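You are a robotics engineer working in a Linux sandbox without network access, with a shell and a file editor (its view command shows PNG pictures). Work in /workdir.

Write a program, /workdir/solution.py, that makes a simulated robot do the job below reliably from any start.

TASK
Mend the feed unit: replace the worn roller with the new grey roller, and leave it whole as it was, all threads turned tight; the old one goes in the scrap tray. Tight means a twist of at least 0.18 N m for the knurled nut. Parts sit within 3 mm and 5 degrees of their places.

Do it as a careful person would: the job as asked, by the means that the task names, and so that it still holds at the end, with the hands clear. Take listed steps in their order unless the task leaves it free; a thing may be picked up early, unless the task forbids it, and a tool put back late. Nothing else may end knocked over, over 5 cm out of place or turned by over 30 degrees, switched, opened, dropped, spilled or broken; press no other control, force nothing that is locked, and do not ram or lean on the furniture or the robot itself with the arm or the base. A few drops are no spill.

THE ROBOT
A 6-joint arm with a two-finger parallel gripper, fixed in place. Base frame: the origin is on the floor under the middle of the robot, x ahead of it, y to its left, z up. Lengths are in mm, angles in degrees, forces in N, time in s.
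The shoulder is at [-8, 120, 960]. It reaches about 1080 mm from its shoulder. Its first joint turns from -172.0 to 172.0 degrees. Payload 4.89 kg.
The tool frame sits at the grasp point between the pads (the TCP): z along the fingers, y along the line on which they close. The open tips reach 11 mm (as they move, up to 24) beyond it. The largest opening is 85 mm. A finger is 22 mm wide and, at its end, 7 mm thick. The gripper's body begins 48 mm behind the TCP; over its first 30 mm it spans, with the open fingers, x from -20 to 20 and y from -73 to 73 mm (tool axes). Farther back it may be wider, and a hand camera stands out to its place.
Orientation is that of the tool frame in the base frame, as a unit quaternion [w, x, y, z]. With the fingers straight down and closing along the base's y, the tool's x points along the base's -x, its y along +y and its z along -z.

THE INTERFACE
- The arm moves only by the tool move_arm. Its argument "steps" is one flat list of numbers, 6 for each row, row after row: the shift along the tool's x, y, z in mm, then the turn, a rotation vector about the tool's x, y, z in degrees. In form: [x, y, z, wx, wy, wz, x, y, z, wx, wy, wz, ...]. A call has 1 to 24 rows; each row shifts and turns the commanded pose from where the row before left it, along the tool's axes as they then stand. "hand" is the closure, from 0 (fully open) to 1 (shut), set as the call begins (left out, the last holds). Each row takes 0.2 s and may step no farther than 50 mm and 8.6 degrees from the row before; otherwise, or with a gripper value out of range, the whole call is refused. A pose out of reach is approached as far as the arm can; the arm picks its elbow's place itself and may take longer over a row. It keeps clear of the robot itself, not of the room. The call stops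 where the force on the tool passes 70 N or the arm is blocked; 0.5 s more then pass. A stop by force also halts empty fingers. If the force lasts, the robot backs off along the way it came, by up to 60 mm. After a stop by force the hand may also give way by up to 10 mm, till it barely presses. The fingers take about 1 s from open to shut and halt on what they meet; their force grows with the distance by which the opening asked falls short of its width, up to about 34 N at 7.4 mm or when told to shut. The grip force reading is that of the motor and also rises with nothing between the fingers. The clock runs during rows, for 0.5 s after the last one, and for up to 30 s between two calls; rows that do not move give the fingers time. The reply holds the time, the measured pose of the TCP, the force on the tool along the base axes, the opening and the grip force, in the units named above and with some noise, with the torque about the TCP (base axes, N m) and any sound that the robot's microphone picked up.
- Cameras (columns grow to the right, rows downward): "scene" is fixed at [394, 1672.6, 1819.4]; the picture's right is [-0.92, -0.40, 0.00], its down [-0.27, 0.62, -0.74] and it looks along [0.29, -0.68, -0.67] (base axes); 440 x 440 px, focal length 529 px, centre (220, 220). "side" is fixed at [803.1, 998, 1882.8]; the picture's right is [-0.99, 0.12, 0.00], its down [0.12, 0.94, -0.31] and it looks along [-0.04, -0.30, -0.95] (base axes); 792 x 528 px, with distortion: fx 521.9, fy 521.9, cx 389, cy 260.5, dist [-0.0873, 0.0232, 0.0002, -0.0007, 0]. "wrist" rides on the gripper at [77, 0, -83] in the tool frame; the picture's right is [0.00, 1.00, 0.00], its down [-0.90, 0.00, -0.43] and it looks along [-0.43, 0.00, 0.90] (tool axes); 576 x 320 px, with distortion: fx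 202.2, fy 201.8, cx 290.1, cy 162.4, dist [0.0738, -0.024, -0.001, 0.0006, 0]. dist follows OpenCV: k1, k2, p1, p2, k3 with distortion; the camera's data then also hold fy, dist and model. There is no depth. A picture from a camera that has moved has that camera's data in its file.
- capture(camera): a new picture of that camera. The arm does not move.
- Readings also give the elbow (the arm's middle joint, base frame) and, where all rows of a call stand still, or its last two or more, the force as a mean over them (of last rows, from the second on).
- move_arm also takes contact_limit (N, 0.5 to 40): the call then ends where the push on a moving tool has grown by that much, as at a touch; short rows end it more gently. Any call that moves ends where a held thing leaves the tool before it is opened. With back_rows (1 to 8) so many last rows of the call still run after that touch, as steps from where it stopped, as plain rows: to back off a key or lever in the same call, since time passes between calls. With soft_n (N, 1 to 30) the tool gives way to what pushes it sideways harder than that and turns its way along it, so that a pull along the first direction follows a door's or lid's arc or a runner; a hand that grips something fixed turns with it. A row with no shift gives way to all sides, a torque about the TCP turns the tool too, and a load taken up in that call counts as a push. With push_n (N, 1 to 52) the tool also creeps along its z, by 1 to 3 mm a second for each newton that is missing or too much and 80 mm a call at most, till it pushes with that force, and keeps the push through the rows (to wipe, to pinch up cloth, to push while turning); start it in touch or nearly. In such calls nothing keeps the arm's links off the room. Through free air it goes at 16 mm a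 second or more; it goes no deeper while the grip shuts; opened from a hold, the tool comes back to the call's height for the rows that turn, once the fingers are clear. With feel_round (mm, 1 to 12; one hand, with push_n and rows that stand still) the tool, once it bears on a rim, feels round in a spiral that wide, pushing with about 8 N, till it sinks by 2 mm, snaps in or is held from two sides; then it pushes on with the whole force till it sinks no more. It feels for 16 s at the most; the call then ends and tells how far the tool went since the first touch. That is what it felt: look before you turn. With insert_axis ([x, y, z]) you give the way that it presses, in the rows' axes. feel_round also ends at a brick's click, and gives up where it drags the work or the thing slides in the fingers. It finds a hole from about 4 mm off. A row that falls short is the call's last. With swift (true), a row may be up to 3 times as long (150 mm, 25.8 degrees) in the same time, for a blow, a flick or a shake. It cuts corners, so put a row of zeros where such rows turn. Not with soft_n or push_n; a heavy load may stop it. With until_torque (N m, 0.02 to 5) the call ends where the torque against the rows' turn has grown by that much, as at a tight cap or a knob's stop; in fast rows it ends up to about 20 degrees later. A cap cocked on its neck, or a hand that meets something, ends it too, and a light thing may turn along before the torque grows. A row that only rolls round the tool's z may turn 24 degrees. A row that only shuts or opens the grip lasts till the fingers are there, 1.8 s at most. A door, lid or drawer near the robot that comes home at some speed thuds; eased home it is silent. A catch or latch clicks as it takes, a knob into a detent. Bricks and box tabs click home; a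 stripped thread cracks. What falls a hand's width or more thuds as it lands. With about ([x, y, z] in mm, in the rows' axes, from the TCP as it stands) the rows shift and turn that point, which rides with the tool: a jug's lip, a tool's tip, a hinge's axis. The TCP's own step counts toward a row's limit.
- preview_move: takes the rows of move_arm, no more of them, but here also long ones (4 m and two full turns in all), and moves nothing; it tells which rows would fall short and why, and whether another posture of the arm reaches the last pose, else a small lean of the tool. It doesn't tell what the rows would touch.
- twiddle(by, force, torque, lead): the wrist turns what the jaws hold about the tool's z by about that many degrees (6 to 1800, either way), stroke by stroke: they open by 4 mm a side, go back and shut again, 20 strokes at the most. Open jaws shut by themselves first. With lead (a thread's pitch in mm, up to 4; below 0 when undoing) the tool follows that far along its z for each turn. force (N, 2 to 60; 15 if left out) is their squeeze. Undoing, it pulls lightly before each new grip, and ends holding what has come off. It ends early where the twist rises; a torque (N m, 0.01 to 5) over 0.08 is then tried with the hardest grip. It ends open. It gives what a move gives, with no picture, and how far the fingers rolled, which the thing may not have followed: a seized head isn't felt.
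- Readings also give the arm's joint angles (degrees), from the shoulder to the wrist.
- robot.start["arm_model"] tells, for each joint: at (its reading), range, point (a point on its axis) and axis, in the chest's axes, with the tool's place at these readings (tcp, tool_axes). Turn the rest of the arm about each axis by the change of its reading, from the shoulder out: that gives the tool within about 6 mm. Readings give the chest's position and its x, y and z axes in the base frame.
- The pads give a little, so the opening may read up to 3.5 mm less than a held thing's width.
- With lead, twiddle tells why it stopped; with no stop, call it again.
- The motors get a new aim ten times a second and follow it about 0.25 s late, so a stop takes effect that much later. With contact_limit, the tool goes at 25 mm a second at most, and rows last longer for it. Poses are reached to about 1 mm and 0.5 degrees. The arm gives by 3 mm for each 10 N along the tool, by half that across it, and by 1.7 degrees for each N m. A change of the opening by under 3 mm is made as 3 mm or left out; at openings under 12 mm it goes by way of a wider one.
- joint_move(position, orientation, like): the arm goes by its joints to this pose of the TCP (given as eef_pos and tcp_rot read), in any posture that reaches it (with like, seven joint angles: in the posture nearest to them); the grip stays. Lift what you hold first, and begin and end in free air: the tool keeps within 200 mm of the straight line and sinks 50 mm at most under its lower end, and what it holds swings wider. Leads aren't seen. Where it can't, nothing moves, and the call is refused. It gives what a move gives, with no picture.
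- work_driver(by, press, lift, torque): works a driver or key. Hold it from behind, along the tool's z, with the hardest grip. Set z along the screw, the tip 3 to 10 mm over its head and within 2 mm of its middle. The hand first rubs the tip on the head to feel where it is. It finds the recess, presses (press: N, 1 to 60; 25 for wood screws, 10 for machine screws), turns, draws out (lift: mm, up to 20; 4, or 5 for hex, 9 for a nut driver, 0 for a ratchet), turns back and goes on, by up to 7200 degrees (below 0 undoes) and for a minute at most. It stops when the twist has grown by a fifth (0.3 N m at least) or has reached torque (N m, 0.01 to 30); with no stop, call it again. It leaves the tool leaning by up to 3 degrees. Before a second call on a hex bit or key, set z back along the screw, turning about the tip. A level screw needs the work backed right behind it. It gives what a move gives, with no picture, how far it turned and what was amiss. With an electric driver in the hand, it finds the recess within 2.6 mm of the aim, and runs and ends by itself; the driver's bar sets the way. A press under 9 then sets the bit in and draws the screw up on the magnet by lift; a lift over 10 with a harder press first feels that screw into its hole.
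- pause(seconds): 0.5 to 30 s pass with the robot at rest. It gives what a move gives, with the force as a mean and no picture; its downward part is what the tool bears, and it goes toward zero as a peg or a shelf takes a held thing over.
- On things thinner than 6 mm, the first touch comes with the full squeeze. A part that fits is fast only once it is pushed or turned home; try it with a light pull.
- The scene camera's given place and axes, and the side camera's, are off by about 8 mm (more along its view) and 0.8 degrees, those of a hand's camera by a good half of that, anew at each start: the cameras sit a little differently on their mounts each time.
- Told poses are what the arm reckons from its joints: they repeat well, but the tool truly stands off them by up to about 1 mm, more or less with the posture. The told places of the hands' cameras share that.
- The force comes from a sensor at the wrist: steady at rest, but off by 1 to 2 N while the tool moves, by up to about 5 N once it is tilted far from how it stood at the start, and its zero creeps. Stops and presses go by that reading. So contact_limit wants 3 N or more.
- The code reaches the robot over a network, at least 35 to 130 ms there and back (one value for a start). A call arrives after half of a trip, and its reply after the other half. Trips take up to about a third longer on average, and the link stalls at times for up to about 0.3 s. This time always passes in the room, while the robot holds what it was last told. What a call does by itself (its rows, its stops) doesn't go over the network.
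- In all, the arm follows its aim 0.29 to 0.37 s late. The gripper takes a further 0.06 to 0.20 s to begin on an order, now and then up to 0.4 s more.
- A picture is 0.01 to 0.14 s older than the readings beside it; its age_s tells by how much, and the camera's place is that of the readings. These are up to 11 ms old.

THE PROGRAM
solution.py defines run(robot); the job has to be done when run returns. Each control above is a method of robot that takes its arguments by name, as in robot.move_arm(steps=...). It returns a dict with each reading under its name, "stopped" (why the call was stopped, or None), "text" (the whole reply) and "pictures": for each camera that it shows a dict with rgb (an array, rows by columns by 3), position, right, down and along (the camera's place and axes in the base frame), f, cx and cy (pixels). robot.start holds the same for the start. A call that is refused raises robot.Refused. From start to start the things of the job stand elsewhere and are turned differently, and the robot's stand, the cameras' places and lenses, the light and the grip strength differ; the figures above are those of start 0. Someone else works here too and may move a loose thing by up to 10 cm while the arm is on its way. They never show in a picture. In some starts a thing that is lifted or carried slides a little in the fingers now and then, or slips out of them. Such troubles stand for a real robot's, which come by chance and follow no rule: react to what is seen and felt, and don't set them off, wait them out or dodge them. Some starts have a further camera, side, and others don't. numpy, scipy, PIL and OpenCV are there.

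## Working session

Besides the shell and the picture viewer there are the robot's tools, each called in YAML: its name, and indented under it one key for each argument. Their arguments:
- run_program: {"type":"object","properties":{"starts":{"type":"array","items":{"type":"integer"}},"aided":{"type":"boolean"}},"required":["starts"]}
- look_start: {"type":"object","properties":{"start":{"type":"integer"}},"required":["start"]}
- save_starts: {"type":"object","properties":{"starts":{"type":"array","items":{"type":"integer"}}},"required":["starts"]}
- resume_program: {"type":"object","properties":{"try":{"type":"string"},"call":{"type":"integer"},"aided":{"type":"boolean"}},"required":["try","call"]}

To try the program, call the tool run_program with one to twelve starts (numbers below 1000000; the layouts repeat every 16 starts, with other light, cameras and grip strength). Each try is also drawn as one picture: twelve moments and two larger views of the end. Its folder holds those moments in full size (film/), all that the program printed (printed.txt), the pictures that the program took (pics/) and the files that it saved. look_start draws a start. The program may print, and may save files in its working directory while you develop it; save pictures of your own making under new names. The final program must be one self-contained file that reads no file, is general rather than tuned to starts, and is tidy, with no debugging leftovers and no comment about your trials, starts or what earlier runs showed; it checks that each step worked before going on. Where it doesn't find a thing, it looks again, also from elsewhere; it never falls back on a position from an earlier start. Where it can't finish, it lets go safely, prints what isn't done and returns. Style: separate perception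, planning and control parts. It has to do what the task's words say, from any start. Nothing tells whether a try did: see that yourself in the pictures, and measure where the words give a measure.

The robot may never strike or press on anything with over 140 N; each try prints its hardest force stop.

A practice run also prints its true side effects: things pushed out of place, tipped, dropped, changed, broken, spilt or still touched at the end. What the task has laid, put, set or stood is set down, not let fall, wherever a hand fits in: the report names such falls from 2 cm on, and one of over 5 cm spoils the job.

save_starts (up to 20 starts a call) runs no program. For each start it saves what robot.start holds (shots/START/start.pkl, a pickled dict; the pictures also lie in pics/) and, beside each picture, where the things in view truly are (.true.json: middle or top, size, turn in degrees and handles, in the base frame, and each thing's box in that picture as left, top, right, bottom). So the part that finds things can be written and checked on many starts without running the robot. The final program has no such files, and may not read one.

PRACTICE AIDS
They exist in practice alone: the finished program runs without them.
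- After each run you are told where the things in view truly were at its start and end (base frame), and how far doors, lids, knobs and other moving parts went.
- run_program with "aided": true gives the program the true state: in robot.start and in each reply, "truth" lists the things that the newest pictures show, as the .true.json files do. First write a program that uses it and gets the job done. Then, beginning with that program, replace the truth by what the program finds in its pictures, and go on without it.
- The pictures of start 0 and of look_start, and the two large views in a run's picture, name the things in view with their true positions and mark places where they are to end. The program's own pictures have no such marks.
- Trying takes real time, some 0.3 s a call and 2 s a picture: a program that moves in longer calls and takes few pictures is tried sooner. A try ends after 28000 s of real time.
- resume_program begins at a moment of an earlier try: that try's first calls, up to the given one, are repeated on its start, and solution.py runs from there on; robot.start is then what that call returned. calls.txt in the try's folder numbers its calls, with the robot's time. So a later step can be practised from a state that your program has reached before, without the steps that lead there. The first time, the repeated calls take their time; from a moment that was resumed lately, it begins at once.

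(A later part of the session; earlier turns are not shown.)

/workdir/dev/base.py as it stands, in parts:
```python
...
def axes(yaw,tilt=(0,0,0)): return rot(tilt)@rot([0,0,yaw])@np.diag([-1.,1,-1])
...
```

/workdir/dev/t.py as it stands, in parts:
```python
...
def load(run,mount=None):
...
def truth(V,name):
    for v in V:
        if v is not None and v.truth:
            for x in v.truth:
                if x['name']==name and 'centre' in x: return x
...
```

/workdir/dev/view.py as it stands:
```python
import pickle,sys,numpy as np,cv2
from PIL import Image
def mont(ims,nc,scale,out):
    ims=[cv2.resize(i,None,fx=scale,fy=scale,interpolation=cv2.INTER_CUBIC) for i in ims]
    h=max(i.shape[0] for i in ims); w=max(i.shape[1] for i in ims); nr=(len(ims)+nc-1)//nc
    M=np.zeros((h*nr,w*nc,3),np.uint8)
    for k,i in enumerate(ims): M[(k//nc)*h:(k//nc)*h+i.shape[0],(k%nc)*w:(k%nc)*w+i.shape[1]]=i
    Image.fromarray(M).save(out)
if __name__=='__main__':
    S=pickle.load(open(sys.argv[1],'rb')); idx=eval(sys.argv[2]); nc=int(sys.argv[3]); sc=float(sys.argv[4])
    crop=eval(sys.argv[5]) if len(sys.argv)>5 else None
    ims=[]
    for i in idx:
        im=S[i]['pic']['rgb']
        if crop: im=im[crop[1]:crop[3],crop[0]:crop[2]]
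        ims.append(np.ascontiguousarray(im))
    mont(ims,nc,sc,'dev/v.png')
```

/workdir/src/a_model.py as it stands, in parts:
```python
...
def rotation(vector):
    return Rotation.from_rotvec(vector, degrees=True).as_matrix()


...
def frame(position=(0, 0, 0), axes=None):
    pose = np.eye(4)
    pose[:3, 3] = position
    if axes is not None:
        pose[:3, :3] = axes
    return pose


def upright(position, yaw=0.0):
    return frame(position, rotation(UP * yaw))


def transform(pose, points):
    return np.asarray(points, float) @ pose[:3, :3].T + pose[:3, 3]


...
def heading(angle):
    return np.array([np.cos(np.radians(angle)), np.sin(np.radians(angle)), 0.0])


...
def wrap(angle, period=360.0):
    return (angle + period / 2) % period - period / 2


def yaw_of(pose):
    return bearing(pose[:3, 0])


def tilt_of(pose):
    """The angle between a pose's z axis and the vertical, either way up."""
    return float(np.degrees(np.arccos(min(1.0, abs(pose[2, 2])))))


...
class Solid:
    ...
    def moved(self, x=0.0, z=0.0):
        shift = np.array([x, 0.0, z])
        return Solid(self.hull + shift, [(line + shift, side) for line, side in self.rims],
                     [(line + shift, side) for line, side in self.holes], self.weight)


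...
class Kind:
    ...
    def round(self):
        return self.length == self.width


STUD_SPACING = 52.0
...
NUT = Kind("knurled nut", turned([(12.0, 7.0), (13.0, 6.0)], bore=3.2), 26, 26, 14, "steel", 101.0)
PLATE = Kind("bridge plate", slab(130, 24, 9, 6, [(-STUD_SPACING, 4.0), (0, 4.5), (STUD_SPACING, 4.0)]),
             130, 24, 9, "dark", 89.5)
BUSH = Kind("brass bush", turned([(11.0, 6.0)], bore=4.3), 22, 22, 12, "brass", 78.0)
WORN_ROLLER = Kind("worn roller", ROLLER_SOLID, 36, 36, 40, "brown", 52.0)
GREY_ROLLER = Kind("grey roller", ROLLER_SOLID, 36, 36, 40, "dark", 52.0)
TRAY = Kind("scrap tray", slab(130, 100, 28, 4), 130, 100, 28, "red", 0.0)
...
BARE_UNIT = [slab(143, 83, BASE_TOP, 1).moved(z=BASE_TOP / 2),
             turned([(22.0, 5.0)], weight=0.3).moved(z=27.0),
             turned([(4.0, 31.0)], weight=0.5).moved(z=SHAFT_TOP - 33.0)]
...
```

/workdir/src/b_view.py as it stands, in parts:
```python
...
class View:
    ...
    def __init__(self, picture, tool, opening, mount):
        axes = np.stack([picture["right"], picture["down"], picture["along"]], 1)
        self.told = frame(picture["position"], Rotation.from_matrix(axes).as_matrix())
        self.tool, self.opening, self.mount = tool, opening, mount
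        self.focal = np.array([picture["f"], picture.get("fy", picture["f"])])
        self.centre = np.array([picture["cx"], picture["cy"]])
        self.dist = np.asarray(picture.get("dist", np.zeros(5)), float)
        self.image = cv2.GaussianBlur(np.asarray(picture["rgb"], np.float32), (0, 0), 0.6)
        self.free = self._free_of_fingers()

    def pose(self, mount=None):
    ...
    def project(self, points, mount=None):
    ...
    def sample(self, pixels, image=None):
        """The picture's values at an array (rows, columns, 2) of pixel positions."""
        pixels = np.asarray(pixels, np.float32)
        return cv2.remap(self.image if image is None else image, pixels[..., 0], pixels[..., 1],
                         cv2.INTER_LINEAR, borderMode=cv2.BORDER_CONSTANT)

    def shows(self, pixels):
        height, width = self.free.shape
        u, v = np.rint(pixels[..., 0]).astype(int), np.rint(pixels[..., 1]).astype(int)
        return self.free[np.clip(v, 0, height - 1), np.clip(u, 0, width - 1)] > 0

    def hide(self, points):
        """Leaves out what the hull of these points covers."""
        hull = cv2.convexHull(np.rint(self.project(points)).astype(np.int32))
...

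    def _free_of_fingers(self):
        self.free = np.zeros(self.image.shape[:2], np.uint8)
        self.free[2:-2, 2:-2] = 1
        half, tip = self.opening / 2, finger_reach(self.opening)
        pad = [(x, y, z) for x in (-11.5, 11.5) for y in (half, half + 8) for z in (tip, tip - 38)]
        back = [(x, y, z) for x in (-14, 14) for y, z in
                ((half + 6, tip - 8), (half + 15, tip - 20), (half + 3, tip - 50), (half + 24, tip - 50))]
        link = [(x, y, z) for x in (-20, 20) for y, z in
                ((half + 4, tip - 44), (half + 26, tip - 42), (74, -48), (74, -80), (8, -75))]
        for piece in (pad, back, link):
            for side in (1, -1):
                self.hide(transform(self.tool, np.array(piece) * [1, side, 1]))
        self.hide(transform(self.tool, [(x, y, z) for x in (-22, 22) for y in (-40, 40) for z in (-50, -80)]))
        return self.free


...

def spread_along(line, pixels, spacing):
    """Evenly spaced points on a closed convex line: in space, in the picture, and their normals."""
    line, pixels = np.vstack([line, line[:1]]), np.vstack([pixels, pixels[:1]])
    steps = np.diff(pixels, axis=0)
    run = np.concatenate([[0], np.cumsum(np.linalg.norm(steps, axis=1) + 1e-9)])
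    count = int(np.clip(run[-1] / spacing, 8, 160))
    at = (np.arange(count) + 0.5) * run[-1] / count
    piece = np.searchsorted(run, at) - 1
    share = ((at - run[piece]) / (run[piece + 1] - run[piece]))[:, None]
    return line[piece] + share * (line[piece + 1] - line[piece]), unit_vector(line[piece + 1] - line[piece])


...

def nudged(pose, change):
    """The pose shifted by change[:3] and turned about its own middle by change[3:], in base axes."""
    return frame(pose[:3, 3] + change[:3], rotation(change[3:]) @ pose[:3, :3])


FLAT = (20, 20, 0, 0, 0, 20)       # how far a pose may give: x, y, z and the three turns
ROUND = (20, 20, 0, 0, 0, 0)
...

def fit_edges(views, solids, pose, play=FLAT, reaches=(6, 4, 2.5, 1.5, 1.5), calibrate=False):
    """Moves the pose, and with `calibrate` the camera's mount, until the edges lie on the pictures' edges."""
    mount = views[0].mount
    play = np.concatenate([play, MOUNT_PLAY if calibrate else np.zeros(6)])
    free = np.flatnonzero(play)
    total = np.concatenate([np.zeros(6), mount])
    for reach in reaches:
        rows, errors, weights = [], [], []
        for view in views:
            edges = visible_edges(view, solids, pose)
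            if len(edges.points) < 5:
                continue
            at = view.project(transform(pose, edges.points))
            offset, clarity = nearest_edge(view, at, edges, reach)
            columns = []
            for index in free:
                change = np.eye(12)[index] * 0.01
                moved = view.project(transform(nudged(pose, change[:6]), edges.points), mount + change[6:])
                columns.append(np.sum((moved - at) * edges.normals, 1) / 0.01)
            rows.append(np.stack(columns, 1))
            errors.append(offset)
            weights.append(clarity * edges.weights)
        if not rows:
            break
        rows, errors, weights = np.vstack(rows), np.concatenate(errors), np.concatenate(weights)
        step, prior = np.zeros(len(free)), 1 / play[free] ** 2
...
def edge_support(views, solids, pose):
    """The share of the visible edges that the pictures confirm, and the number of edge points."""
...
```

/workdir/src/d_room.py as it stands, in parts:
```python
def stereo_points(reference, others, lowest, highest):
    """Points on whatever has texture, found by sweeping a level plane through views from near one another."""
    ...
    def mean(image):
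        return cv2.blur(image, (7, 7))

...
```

View /workdir/dev/v.png

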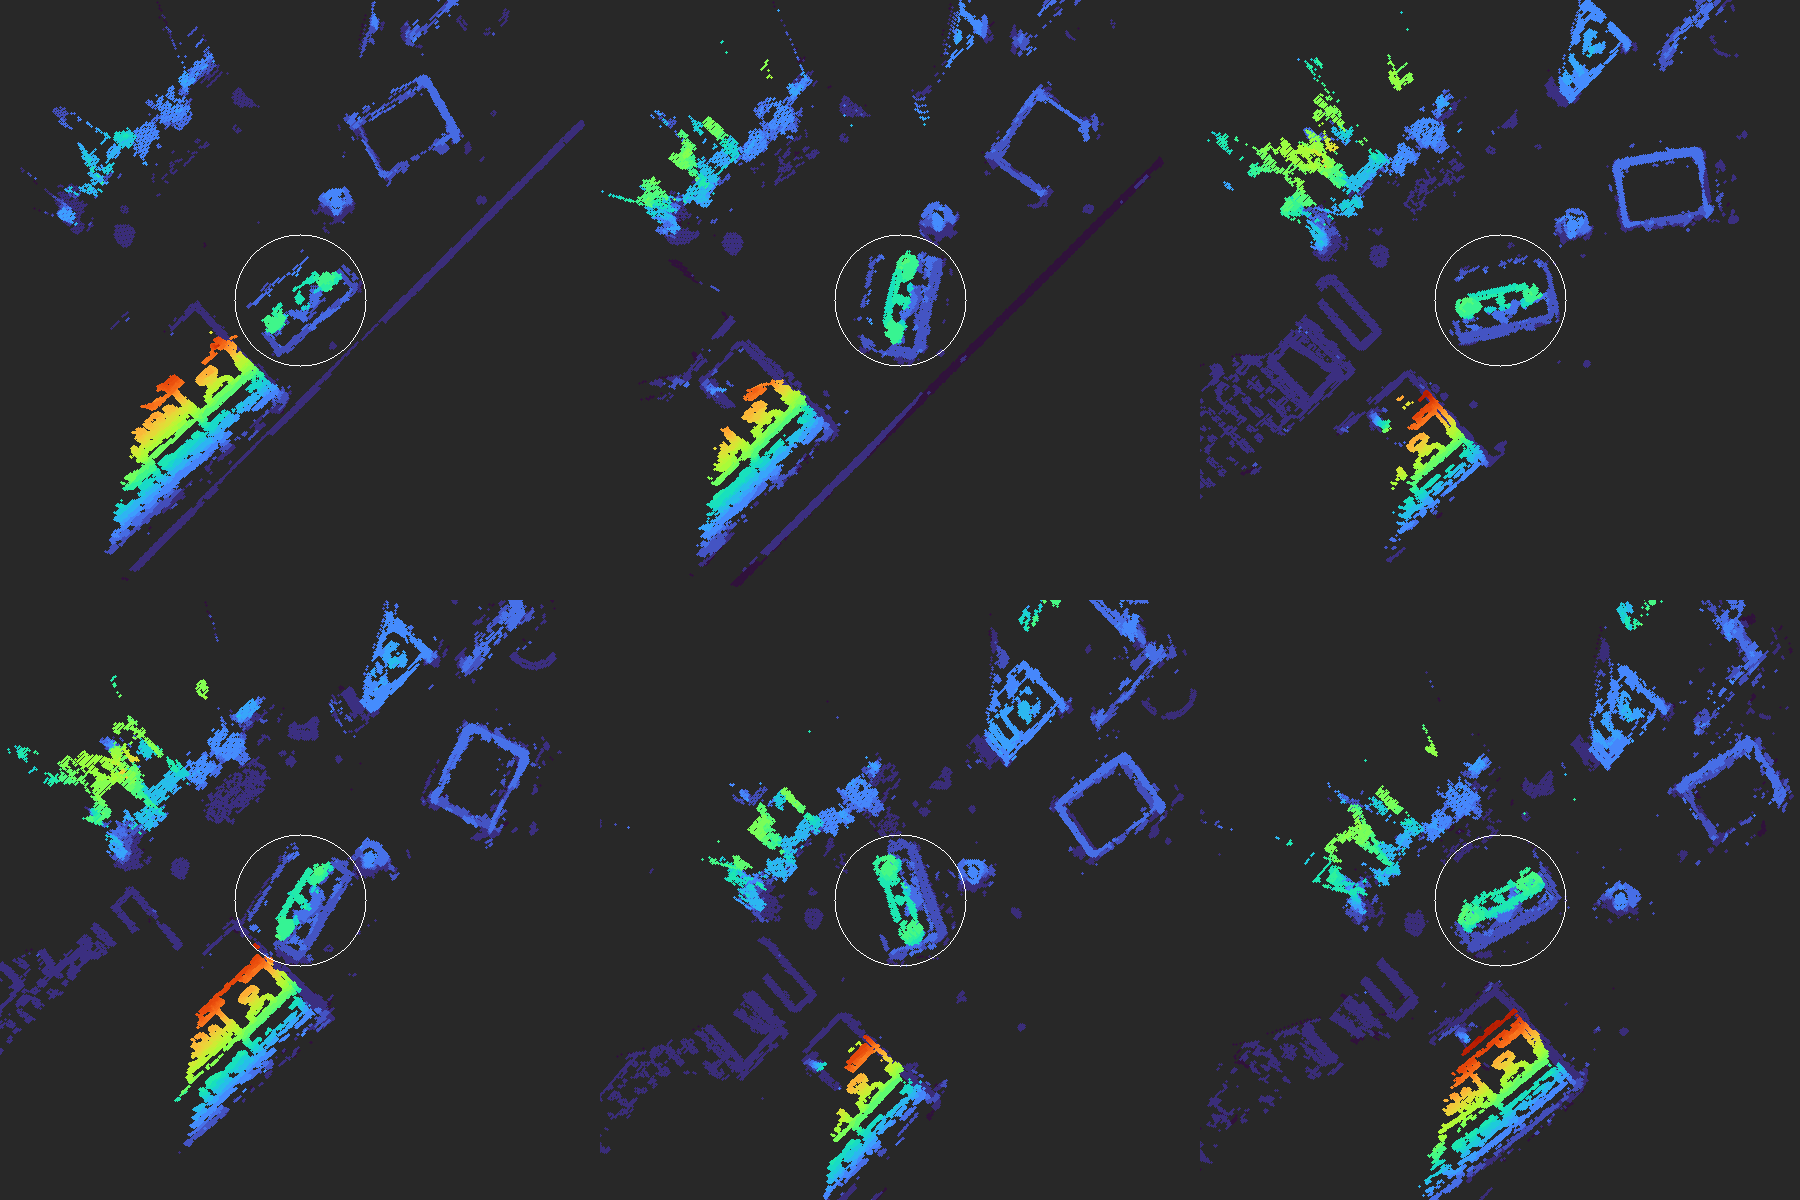

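```bash
cd /workdir; python3 - <<'E'
s=open('src/a_model.py').read()
s+='''

def seat_offset(kind, stud=0):
    return frame((stud * STUD_SPACING, 0, kind.seat))


def unit_solids(fitted):
    """The solids of the unit with these (kind, stud) parts on it; stud is -1 or 1, or 0 for the shaft."""
    return BARE_UNIT + [kind.solid.moved(stud * STUD_SPACING, kind.seat) for kind, stud in fitted]
'''
open('src/a_model.py','w').write(s)
s=open('src/b_view.py').read()
s=s.replace('''        self.free = self._free_of_fingers()
''','''        self.free = np.zeros(self.image.shape[:2], np.uint8)
        self.hide_fingers()
''')
s=s.replace('''    def _free_of_fingers(self):
        self.free = np.zeros(self.image.shape[:2], np.uint8)
''','''    def hide_fingers(self):
        """Marks the whole picture as usable but for the fingers."""
''').replace('''        return self.free


''','''

''')
s=s.replace('''def nudged(pose, change):
    """The pose shifted by change[:3] and turned about its own middle by change[3:], in base axes."""
    return frame(pose[:3, 3] + change[:3], rotation(change[3:]) @ pose[:3, :3])
''','''def nudged(pose, change, axes):
    """The pose shifted by change[:3] and turned about its own middle by change[3:], along these axes."""
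    return frame(pose[:3, 3] + axes @ change[:3], rotation(axes @ change[3:]) @ pose[:3, :3])
''').replace("calibrate=False):","calibrate=False, axes=np.eye(3)):").replace("nudged(pose, change[:6])","nudged(pose, change[:6], axes)")
s=s.replace('''def spread_along(line, pixels, spacing):
    """Evenly spaced points on a closed convex line: in space, in the picture, and their normals."""''','''def spread_along(line, pixels, spacing):
    """Points on a closed line that lie evenly spaced in the picture, and the line's direction at them."""''')
open('src/b_view.py','w').write(s)
E
sed -i 's/_free_of_fingers/hide_fingers/' dev/t*.py
cat > src/c_search.py <<'E'


class Grid:
    """A square of level cells around a point."""

    def __init__(self, centre, half, cell):
        self.cell = cell
        steps = np.arange(-half, half + cell / 2, cell)
        self.xy = np.stack(np.meshgrid(centre[0] + steps, centre[1] + steps), -1)

    def look(self, view, z):
        """The view laid flat at height z, and where it shows anything."""
        pixels = view.project(np.dstack([self.xy, np.full(self.xy.shape[:2], z)]))
        return view.sample(pixels), view.shows(pixels)

    def value(self, values, points):
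        index = np.rint((np.asarray(points)[..., :2] - self.xy[0, 0]) / self.cell).astype(int)
        index = np.clip(index, 0, len(self.xy) - 1)
        return values[index[..., 1], index[..., 0]]


def colour_measure(rgb, colour):
    """Rises with how much each pixel has of the colour."""
    red, green, blue = rgb[..., 0], rgb[..., 1], rgb[..., 2]
    total = red + green + blue + 60
    if colour == "brown":
        return 3 * (red - blue) / total
    if colour == "brass":
        return 2 * (red + green - 2 * blue) / total
    if colour == "red":
        return 3 * (red - green) / total
    return -np.log(total)


def blob_kernel(length, width, yaw, cell, band):
    """Weights that compare a disc or a bar with the band around it."""
    steps = np.arange(-int((length / 2 + band + 8) / cell), int((length / 2 + band + 8) / cell) + 1) * cell
    x, y = np.meshgrid(steps, steps)
    if length == width:
        outside = np.hypot(x, y) - length / 2
    else:
        c, s = heading(yaw)[:2]
        outside = np.maximum(np.abs(c * x + s * y) - length / 2, np.abs(c * y - s * x) - width / 2)
    inner, outer = outside <= 0, (outside > 0.25 * band) & (outside <= band)
    return (inner / inner.sum()).astype(np.float32), (outer / outer.sum()).astype(np.float32)


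def find_blobs(views, centre, half, z, colour, length, width, count):
    """The (x, y, yaw) at which a patch of this colour and size, at height z, stands out the most."""
    grid = Grid(centre, half, float(np.clip(width / 6, 1.5, 4)))
    total, seen = np.zeros((2, *grid.xy.shape[:2]), np.float32)
    for view in views:
        rgb, shown = grid.look(view, z)
        if shown.any():
            measure = colour_measure(rgb, colour)
            total += shown * (measure - np.median(measure[shown]))
            seen += shown
    flat, known = total / np.maximum(seen, 1), (seen > 0).astype(np.float32)
    yaws = [0.0] if length == width else np.arange(0, 180, 7.5)
    scores = []
    for yaw in yaws:
        kernels = blob_kernel(length, width, yaw, grid.cell, np.clip(width / 2, 6, 14))
        covered = [cv2.filter2D(known, -1, kernel) for kernel in kernels]
        inner, outer = (cv2.filter2D(flat, -1, k) / np.maximum(c, 0.5) for k, c in zip(kernels, covered))
        scores.append((inner - outer) * (np.minimum(*covered) > 0.5))
    score, turn = np.max(scores, 0), np.argmax(scores, 0)
    peaks = np.argwhere((score == ndimage.maximum_filter(score, int(width / grid.cell) | 1)) & (score > 0.08))
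    peaks = sorted(map(tuple, peaks), key=lambda peak: -score[peak])[:count]
    return [(*grid.xy[peak], yaws[turn[peak]]) for peak in peaks]


def looks_like(views, kind, pose, others=()):
    """Whether the part's colour shows at this pose. `others` are (solid, pose) of what may cover it."""
    inside, around = [], []
    for view in views:
        mask = np.zeros(view.free.shape, np.uint8)
        for solid, place, value in [(kind.solid, pose, 1)] + [(solid, place, 0) for solid, place in others]:
            hull = cv2.convexHull(np.rint(view.project(transform(place, solid.hull))).astype(np.int32))
            cv2.fillConvexPoly(mask, hull, value)
        body = (cv2.erode(mask, np.ones((3, 3), np.uint8)) & view.free) > 0
        near = (cv2.dilate(mask, np.ones((61, 61), np.uint8)) & view.free & ~mask) > 0
        if body.sum() > 15 and near.any():
            bench = view.image[near]
            inside.append(np.median(view.image[body], 0))
            around.append(np.median(bench[bench.sum(1) >= np.median(bench.sum(1))], 0))
    if not inside:
        return False
    red, green, blue = np.median((np.array(inside) + 8) / (np.array(around) + 8), 0)
    return {"dark": green < 0.8 and 0.65 < red / blue < 1.25,
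            "steel": 0.75 < red / blue < 1.3,
            "brown": red > 1.4 * blue and 1.15 < red / green < 2.3,
            "brass": green > 1.35 * blue and red < 1.6 * green,
            "red": red > 1.6 * green and green < 1.3 * blue}[kind.colour]


def resting_poses(kind, x, y, yaw, floor):
    """The ways a part can rest on a level floor: standing, and on its side."""
    poses = [upright((x, y, floor + kind.height / 2), yaw)]
    if kind is not TRAY:
        on_side = frame(axes=rotation([90, 0, 0]))
        turns = np.arange(0, 180, 30) if kind.round else [yaw]
        poses += [upright((x, y, floor + kind.width / 2), turn) @ on_side for turn in turns]
    return poses


def play_of(kind, pose):
    return ROUND if kind.round and tilt_of(pose) < 1 else FLAT


def seeing(views, point, count):
    """The nearest views that show this point."""
    shown = [view for view in views if view.shows(view.project(point))]
    return sorted(shown, key=lambda view: np.linalg.norm(view.pose()[:3, 3] - point))[:count]


def search_part(views, kind, centre, half, floor, any_pose=False):
    """The (edge support, pose) of all that looks like the part on this floor, the best first."""
    if kind is NUT:
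        blobs = find_blobs(views, centre, half, floor + kind.height, kind.colour, 7, 7, 12)
    else:
        blobs = find_blobs(views, centre, half, floor + 0.6 * kind.height, kind.colour, kind.length, kind.width, 5)
    found = []
    for x, y, yaw in blobs:
        near = seeing(views, np.array([x, y, floor + kind.height]), 4)
        poses = resting_poses(kind, x, y, yaw, floor)
        if not near or not looks_like(near, kind, poses[0]):
            continue
        for pose in poses if any_pose else poses[:1]:
            pose = fit_edges(near, [kind.solid], pose, play_of(kind, pose))
            support, count = edge_support(near, [kind.solid], pose)
            if count > 25 and looks_like(near, kind, pose):
                found.append((support, pose))
    return sorted(found, key=lambda item: -item[0])


def search_unit(views, fitted, centre, half, bench, play=FLAT):
    """The (edge support, pose) of the best match for the unit with these parts on it, or (0, None)."""
    solids = unit_solids(fitted)
    if (PLATE, 0) in fitted:
        guesses = find_blobs(views, centre, half, bench + PLATE.seat, "dark", 90, PLATE.width, 6)
    else:
        gears = find_blobs(views, centre, half, bench + 35, "dark", 42, 42, 3)
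        guesses = [(x, y, yaw) for x, y, _ in gears for yaw in range(0, 180, 15)]
    best = (0.0, None)
    for x, y, yaw in guesses:
        near = seeing(views, np.array([x, y, bench + 60]), 3)
        if near:
            pose = fit_edges(near, solids, upright((x, y, bench), yaw), play, (8, 6, 4, 2.5, 1.5))
            support, count = edge_support(near, solids, pose)
            if count > 80 and support > best[0]:
                best = (support, pose)
    return best
E
cat >> src/d_room.py <<'E'


def bench_height(points):
    """The lowest height at which many of the points lie."""
    counts, borders = np.histogram(points[:, 2], np.arange(points[:, 2].min(), points[:, 2].max() + 8, 4))
    counts = ndimage.gaussian_filter1d(counts.astype(float), 1.5)
    peaks = np.flatnonzero((counts == ndimage.maximum_filter1d(counts, 5)) & (counts > 0.3 * counts.max()))
    return float(borders[peaks[0]] + 2)


def obstacle_tops(points, bench, cell=6.0):
    """One point for the top of each cell in which something stands; stray points are left out."""
    points = points[points[:, 2] > bench + 14]
    points = points[cKDTree(points).query_ball_point(points, 10.0, return_length=True) >= 10]
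    points = points[np.argsort(-points[:, 2])]
    _, first = np.unique(np.floor(points[:, :2] / cell), axis=0, return_index=True)
    return points[first]


class BenchMap:
    """How far each spot of the bench is from anything that lies on it, and from its edge."""

    def __init__(self, views, centre):
        self.grid = Grid(centre, 450, 3.0)
        near = np.linalg.norm(self.grid.xy - centre[:2], axis=-1) < 220
        plain, dark, seen = np.zeros((3, *near.shape))
        for view in views:
            rgb, shown = self.grid.look(view, centre[2])
            if (shown & near).sum() < 2000:
                continue
            samples = rgb[shown & near]
            relative = np.log((rgb + 10) / (np.median(samples[samples.sum(1) >= np.median(samples.sum(1))], 0) + 10))
            light = relative.mean(-1)
            even = ndimage.maximum_filter(light, 3) - ndimage.minimum_filter(light, 3) < 0.14
            plain += shown & even & (np.ptp(relative, axis=-1) < 0.16) & (light > -0.6)
            dark += shown & (light < -0.7)
            seen += shown
        bare = (plain > 0.6 * seen) & (seen >= 3)
        labels, _ = ndimage.label(ndimage.binary_opening(bare, np.ones((3, 3))))
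        bare = labels == np.argmax(np.bincount(labels[near & (labels > 0)], minlength=1))
        beyond = ndimage.binary_opening(dark >= 0.8 * seen, np.ones((25, 25)))
        self.room = ndimage.distance_transform_edt(np.pad(bare, 1))[1:-1, 1:-1] * self.grid.cell
        self.inland = ndimage.distance_transform_edt(np.pad(~beyond, 1))[1:-1, 1:-1] * self.grid.cell
E
cat > dev/t4.py <<'E'
exec(open('/workdir/dev/t.py').read())
WHOLE=[(WORN_ROLLER,0),(BUSH,0),(PLATE,0),(NUT,-1),(NUT,1)]; FULL=unit_solids(WHOLE)
ims=[]
for run in sorted(glob.glob('/workdir/runs/009*')):
    V=load(run.split('/')[-1]); u=truth(V,'feed unit'); S=V[1:7]; t0=time.time()
    pts=stereo_points(S[0],S[1:4],650,1090); b=bench_height(pts)
    s,P=search_unit(S[:4],WHOLE,S[0].tool[:3,3],400,b,(20,20,20,0,0,20)); print(run[-2:],'bench',b,'unit',round(s,2),P[:3,3]-u['centre'],round(wrap(yaw_of(P)-u['yaw'],180),1),round(time.time()-t0,1))
    far=[v for v in V if v and v.tag in('stereo','cal')]
    P=fit_edges(far,FULL,P,(20,20,20,0,0,20),(8,6,4,2.5,1.5),True); print('   cal',P[:3,3]-u['centre'],V[0].mount)
    for v in V: v and v.hide_fingers()
    for k,n in ((GREY_ROLLER,'grey roller'),(TRAY,'scrap tray'),(NUT,0),(BUSH,0),(WORN_ROLLER,0),(PLATE,0)):
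        t0=time.time(); F=search_part(far,k,P[:3,3],430,P[2,3],k is not TRAY); c=truth(V,n)['centre'] if n else P[:3,3]
        print('  ',k.name,[(round(float(s),2),np.round(p[:3,3]-c).tolist(),round(tilt_of(p))) for s,p in F[:3]],round(time.time()-t0,1))
    M=BenchMap(far,P[:3,3]); im=np.dstack([np.clip(M.room*4,0,255),np.clip(M.inland*1.5,0,255),(M.room>0)*255]).astype(np.uint8); ims+=[im,M.grid.look(S[0],P[2,3])[0].astype(np.uint8)]
mont(ims,4,1.5,'/workdir/dev/v.png')
E
python3 dev/t4.py
```

```text
16 bench 773.7887221146829 unit 0.57 [ -1.32   4.12 -57.33] -0.6 3.9
   cal [ -0.42   1.24 -56.42] [-2.4  -0.33 -0.08  0.12 -0.02 -0.18]
   grey roller [(0.39, [123.0, 441.0, -7.0], 90), (0.34, [124.0, 441.0, -7.0], 90), (0.33, [-577.0, 301.0, -7.0], 90)] 0.6
   scrap tray [(0.49, [-2.0, -1.0, -5.0], 0)] 0.5
   knurled nut [(0.5, [-423.0, 396.0, 13.0], 90), (0.48, [-414.0, 402.0, 13.0], 90), (0.46, [-425.0, 416.0, 13.0], 90)] 2.5
   brass bush [] 0.1
   worn roller [(0.41, [404.0, -15.0, 18.0], 90), (0.37, [257.0, -213.0, 18.0], 90), (0.37, [257.0, -213.0, 18.0], 90)] 1.2
   bridge plate [(0.35, [389.0, -65.0, 4.0], 0), (0.35, [383.0, -69.0, 12.0], 90), (0.34, [227.0, -393.0, 12.0], 90)] 0.9
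17 bench 773.8565318446664 unit 0.22 [255.15 302.71 -10.76] 66.5 4.4
   cal [250.61 304.32  -9.68] [ 4.82  2.35  1.24  0.14 -0.2  -0.14]
   grey roller [(0.41, [215.0, 583.0, 39.0], 90), (0.39, [219.0, 577.0, 39.0], 90), (0.38, [226.0, 488.0, 41.0], 0)] 0.7
   scrap tray [(0.14, [364.0, 77.0, 41.0], 0)] 0.5
   knurled nut [(0.51, [83.0, 234.0, 13.0], 90), (0.47, [83.0, 233.0, 13.0], 90), (0.43, [78.0, 233.0, 13.0], 90)] 1.4
   brass bush [] 0.2
   worn roller [(0.46, [107.0, -333.0, 18.0], 90), (0.44, [107.0, -333.0, 18.0], 90), (0.33, [106.0, -338.0, 18.0], 90)] 0.8
   bridge plate [(0.37, [102.0, 263.0, 4.0], 0), (0.33, [91.0, 250.0, 12.0], 90), (0.32, [70.0, 174.0, 12.0], 90)] 0.6
19 bench 789.7887221146829 unit 0.22 [308.95 353.42 -27.19] -67.9 3.5
   cal [309.78 359.6  -29.89] [ 3.59 -7.1  -3.59 -0.43 -0.45 -0.29]
   grey roller [(0.51, [397.0, 487.0, 19.0], 90), (0.5, [394.0, 491.0, 19.0], 90), (0.49, [385.0, 484.0, 19.0], 90)] 0.5
   scrap tray [] 0.5
   knurled nut [(0.45, [108.0, 192.0, 7.0], 0), (0.4, [99.0, 177.0, 13.0], 90), (0.39, [97.0, 175.0, 13.0], 90)] 1.3
   brass bush [(0.27, [124.0, 309.0, 11.0], 90), (0.26, [-251.0, 57.0, 11.0], 90), (0.26, [123.0, 311.0, 11.0], 90)] 0.4
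   worn roller [(0.27, [-266.0, 33.0, 18.0], 90), (0.25, [-266.0, 34.0, 18.0], 90), (0.22, [-265.0, 41.0, 18.0], 90)] 0.4
   bridge plate [(0.35, [-304.0, 359.0, 12.0], 90), (0.3, [-279.0, 401.0, 12.0], 90), (0.26, [-290.0, 320.0, 12.0], 90)] 0.6
20 bench 789.7887221146829 unit 0.18 [-383.52   84.19  -57.18] -13.4 2.9
   cal [-373.22   90.73  -45.88] [ 5.8   6.87  4.08 -0.55  0.4   0.03]
   grey roller [(0.45, [-519.0, 254.0, 3.0], 90), (0.45, [-521.0, 257.0, 3.0], 90), (0.27, [-62.0, 112.0, 3.0], 90)] 0.3
   scrap tray [(0.16, [-300.0, 786.0, 5.0], 0)] 0.5
   knurled nut [(0.61, [-15.0, 436.0, 13.0], 90), (0.61, [-10.0, 436.0, 13.0], 90), (0.59, [-9.0, 435.0, 13.0], 90)] 1.2
   brass bush [] 0.1
   worn roller [(0.38, [382.0, 332.0, 18.0], 90), (0.33, [390.0, 324.0, 20.0], 0), (0.31, [383.0, 333.0, 18.0], 90)] 0.5
   bridge plate [(0.46, [-62.0, 59.0, 12.0], 90), (0.38, [-388.0, -35.0, 4.0], 0), (0.34, [-382.0, -36.0, 12.0], 90)] 0.5
21 bench 777.9935250184312 unit 0.32 [274.87  12.42 -67.21] 6.5 3.6
   cal [299.69  14.69 -79.5 ] [-5.74 -0.46 -1.12 -0.   -0.29  0.  ]
   grey roller [(0.44, [627.0, 318.0, -31.0], 90), (0.42, [636.0, 325.0, -31.0], 90), (0.41, [647.0, 320.0, -31.0], 90)] 0.7
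   scrap tray [(0.23, [365.0, 2.0, -29.0], 0), (0.2, [13.0, 7.0, -29.0], 0)] 0.5
   knurled nut [(0.53, [356.0, 185.0, 7.0], 0), (0.52, [363.0, 189.0, 13.0], 90), (0.48, [362.0, 192.0, 13.0], 90)] 1.3
   brass bush [(0.31, [-363.0, 351.0, 11.0], 90), (0.28, [-363.0, 356.0, 11.0], 90), (0.27, [-364.0, 351.0, 11.0], 90)] 0.3
   worn roller [(0.38, [6.0, -174.0, 18.0], 90), (0.38, [6.0, -174.0, 18.0], 90), (0.34, [15.0, -177.0, 18.0], 90)] 1.2
   bridge plate [(0.53, [327.0, 278.0, 4.0], 0), (0.46, [320.0, 274.0, 12.0], 90), (0.34, [-25.0, -215.0, 12.0], 90)] 0.6
22 bench 773.8735554044868 unit 0.23 [202.31 292.58 -84.55] 8.3 3.8
   cal [196.   291.48 -80.69] [ 3.15 -6.28 -2.8  -0.41 -0.16 -0.24]
   grey roller [] 0.1
   scrap tray [(0.3, [-34.0, 675.0, -30.0], 0)] 0.5
   knurled nut [(0.43, [262.0, -380.0, 13.0], 90), (0.42, [-380.0, 423.0, 13.0], 90), (0.38, [260.0, -382.0, 13.0], 90)] 1.2
   brass bush [] 0.2
   worn roller [(0.33, [83.0, 296.0, 20.0], 0), (0.33, [83.0, 298.0, 18.0], 90), (0.3, [-395.0, -25.0, 18.0], 90)] 0.8
   bridge plate [(0.4, [-359.0, 263.0, 4.0], 0), (0.39, [-366.0, 248.0, 12.0], 90)] 0.6
```

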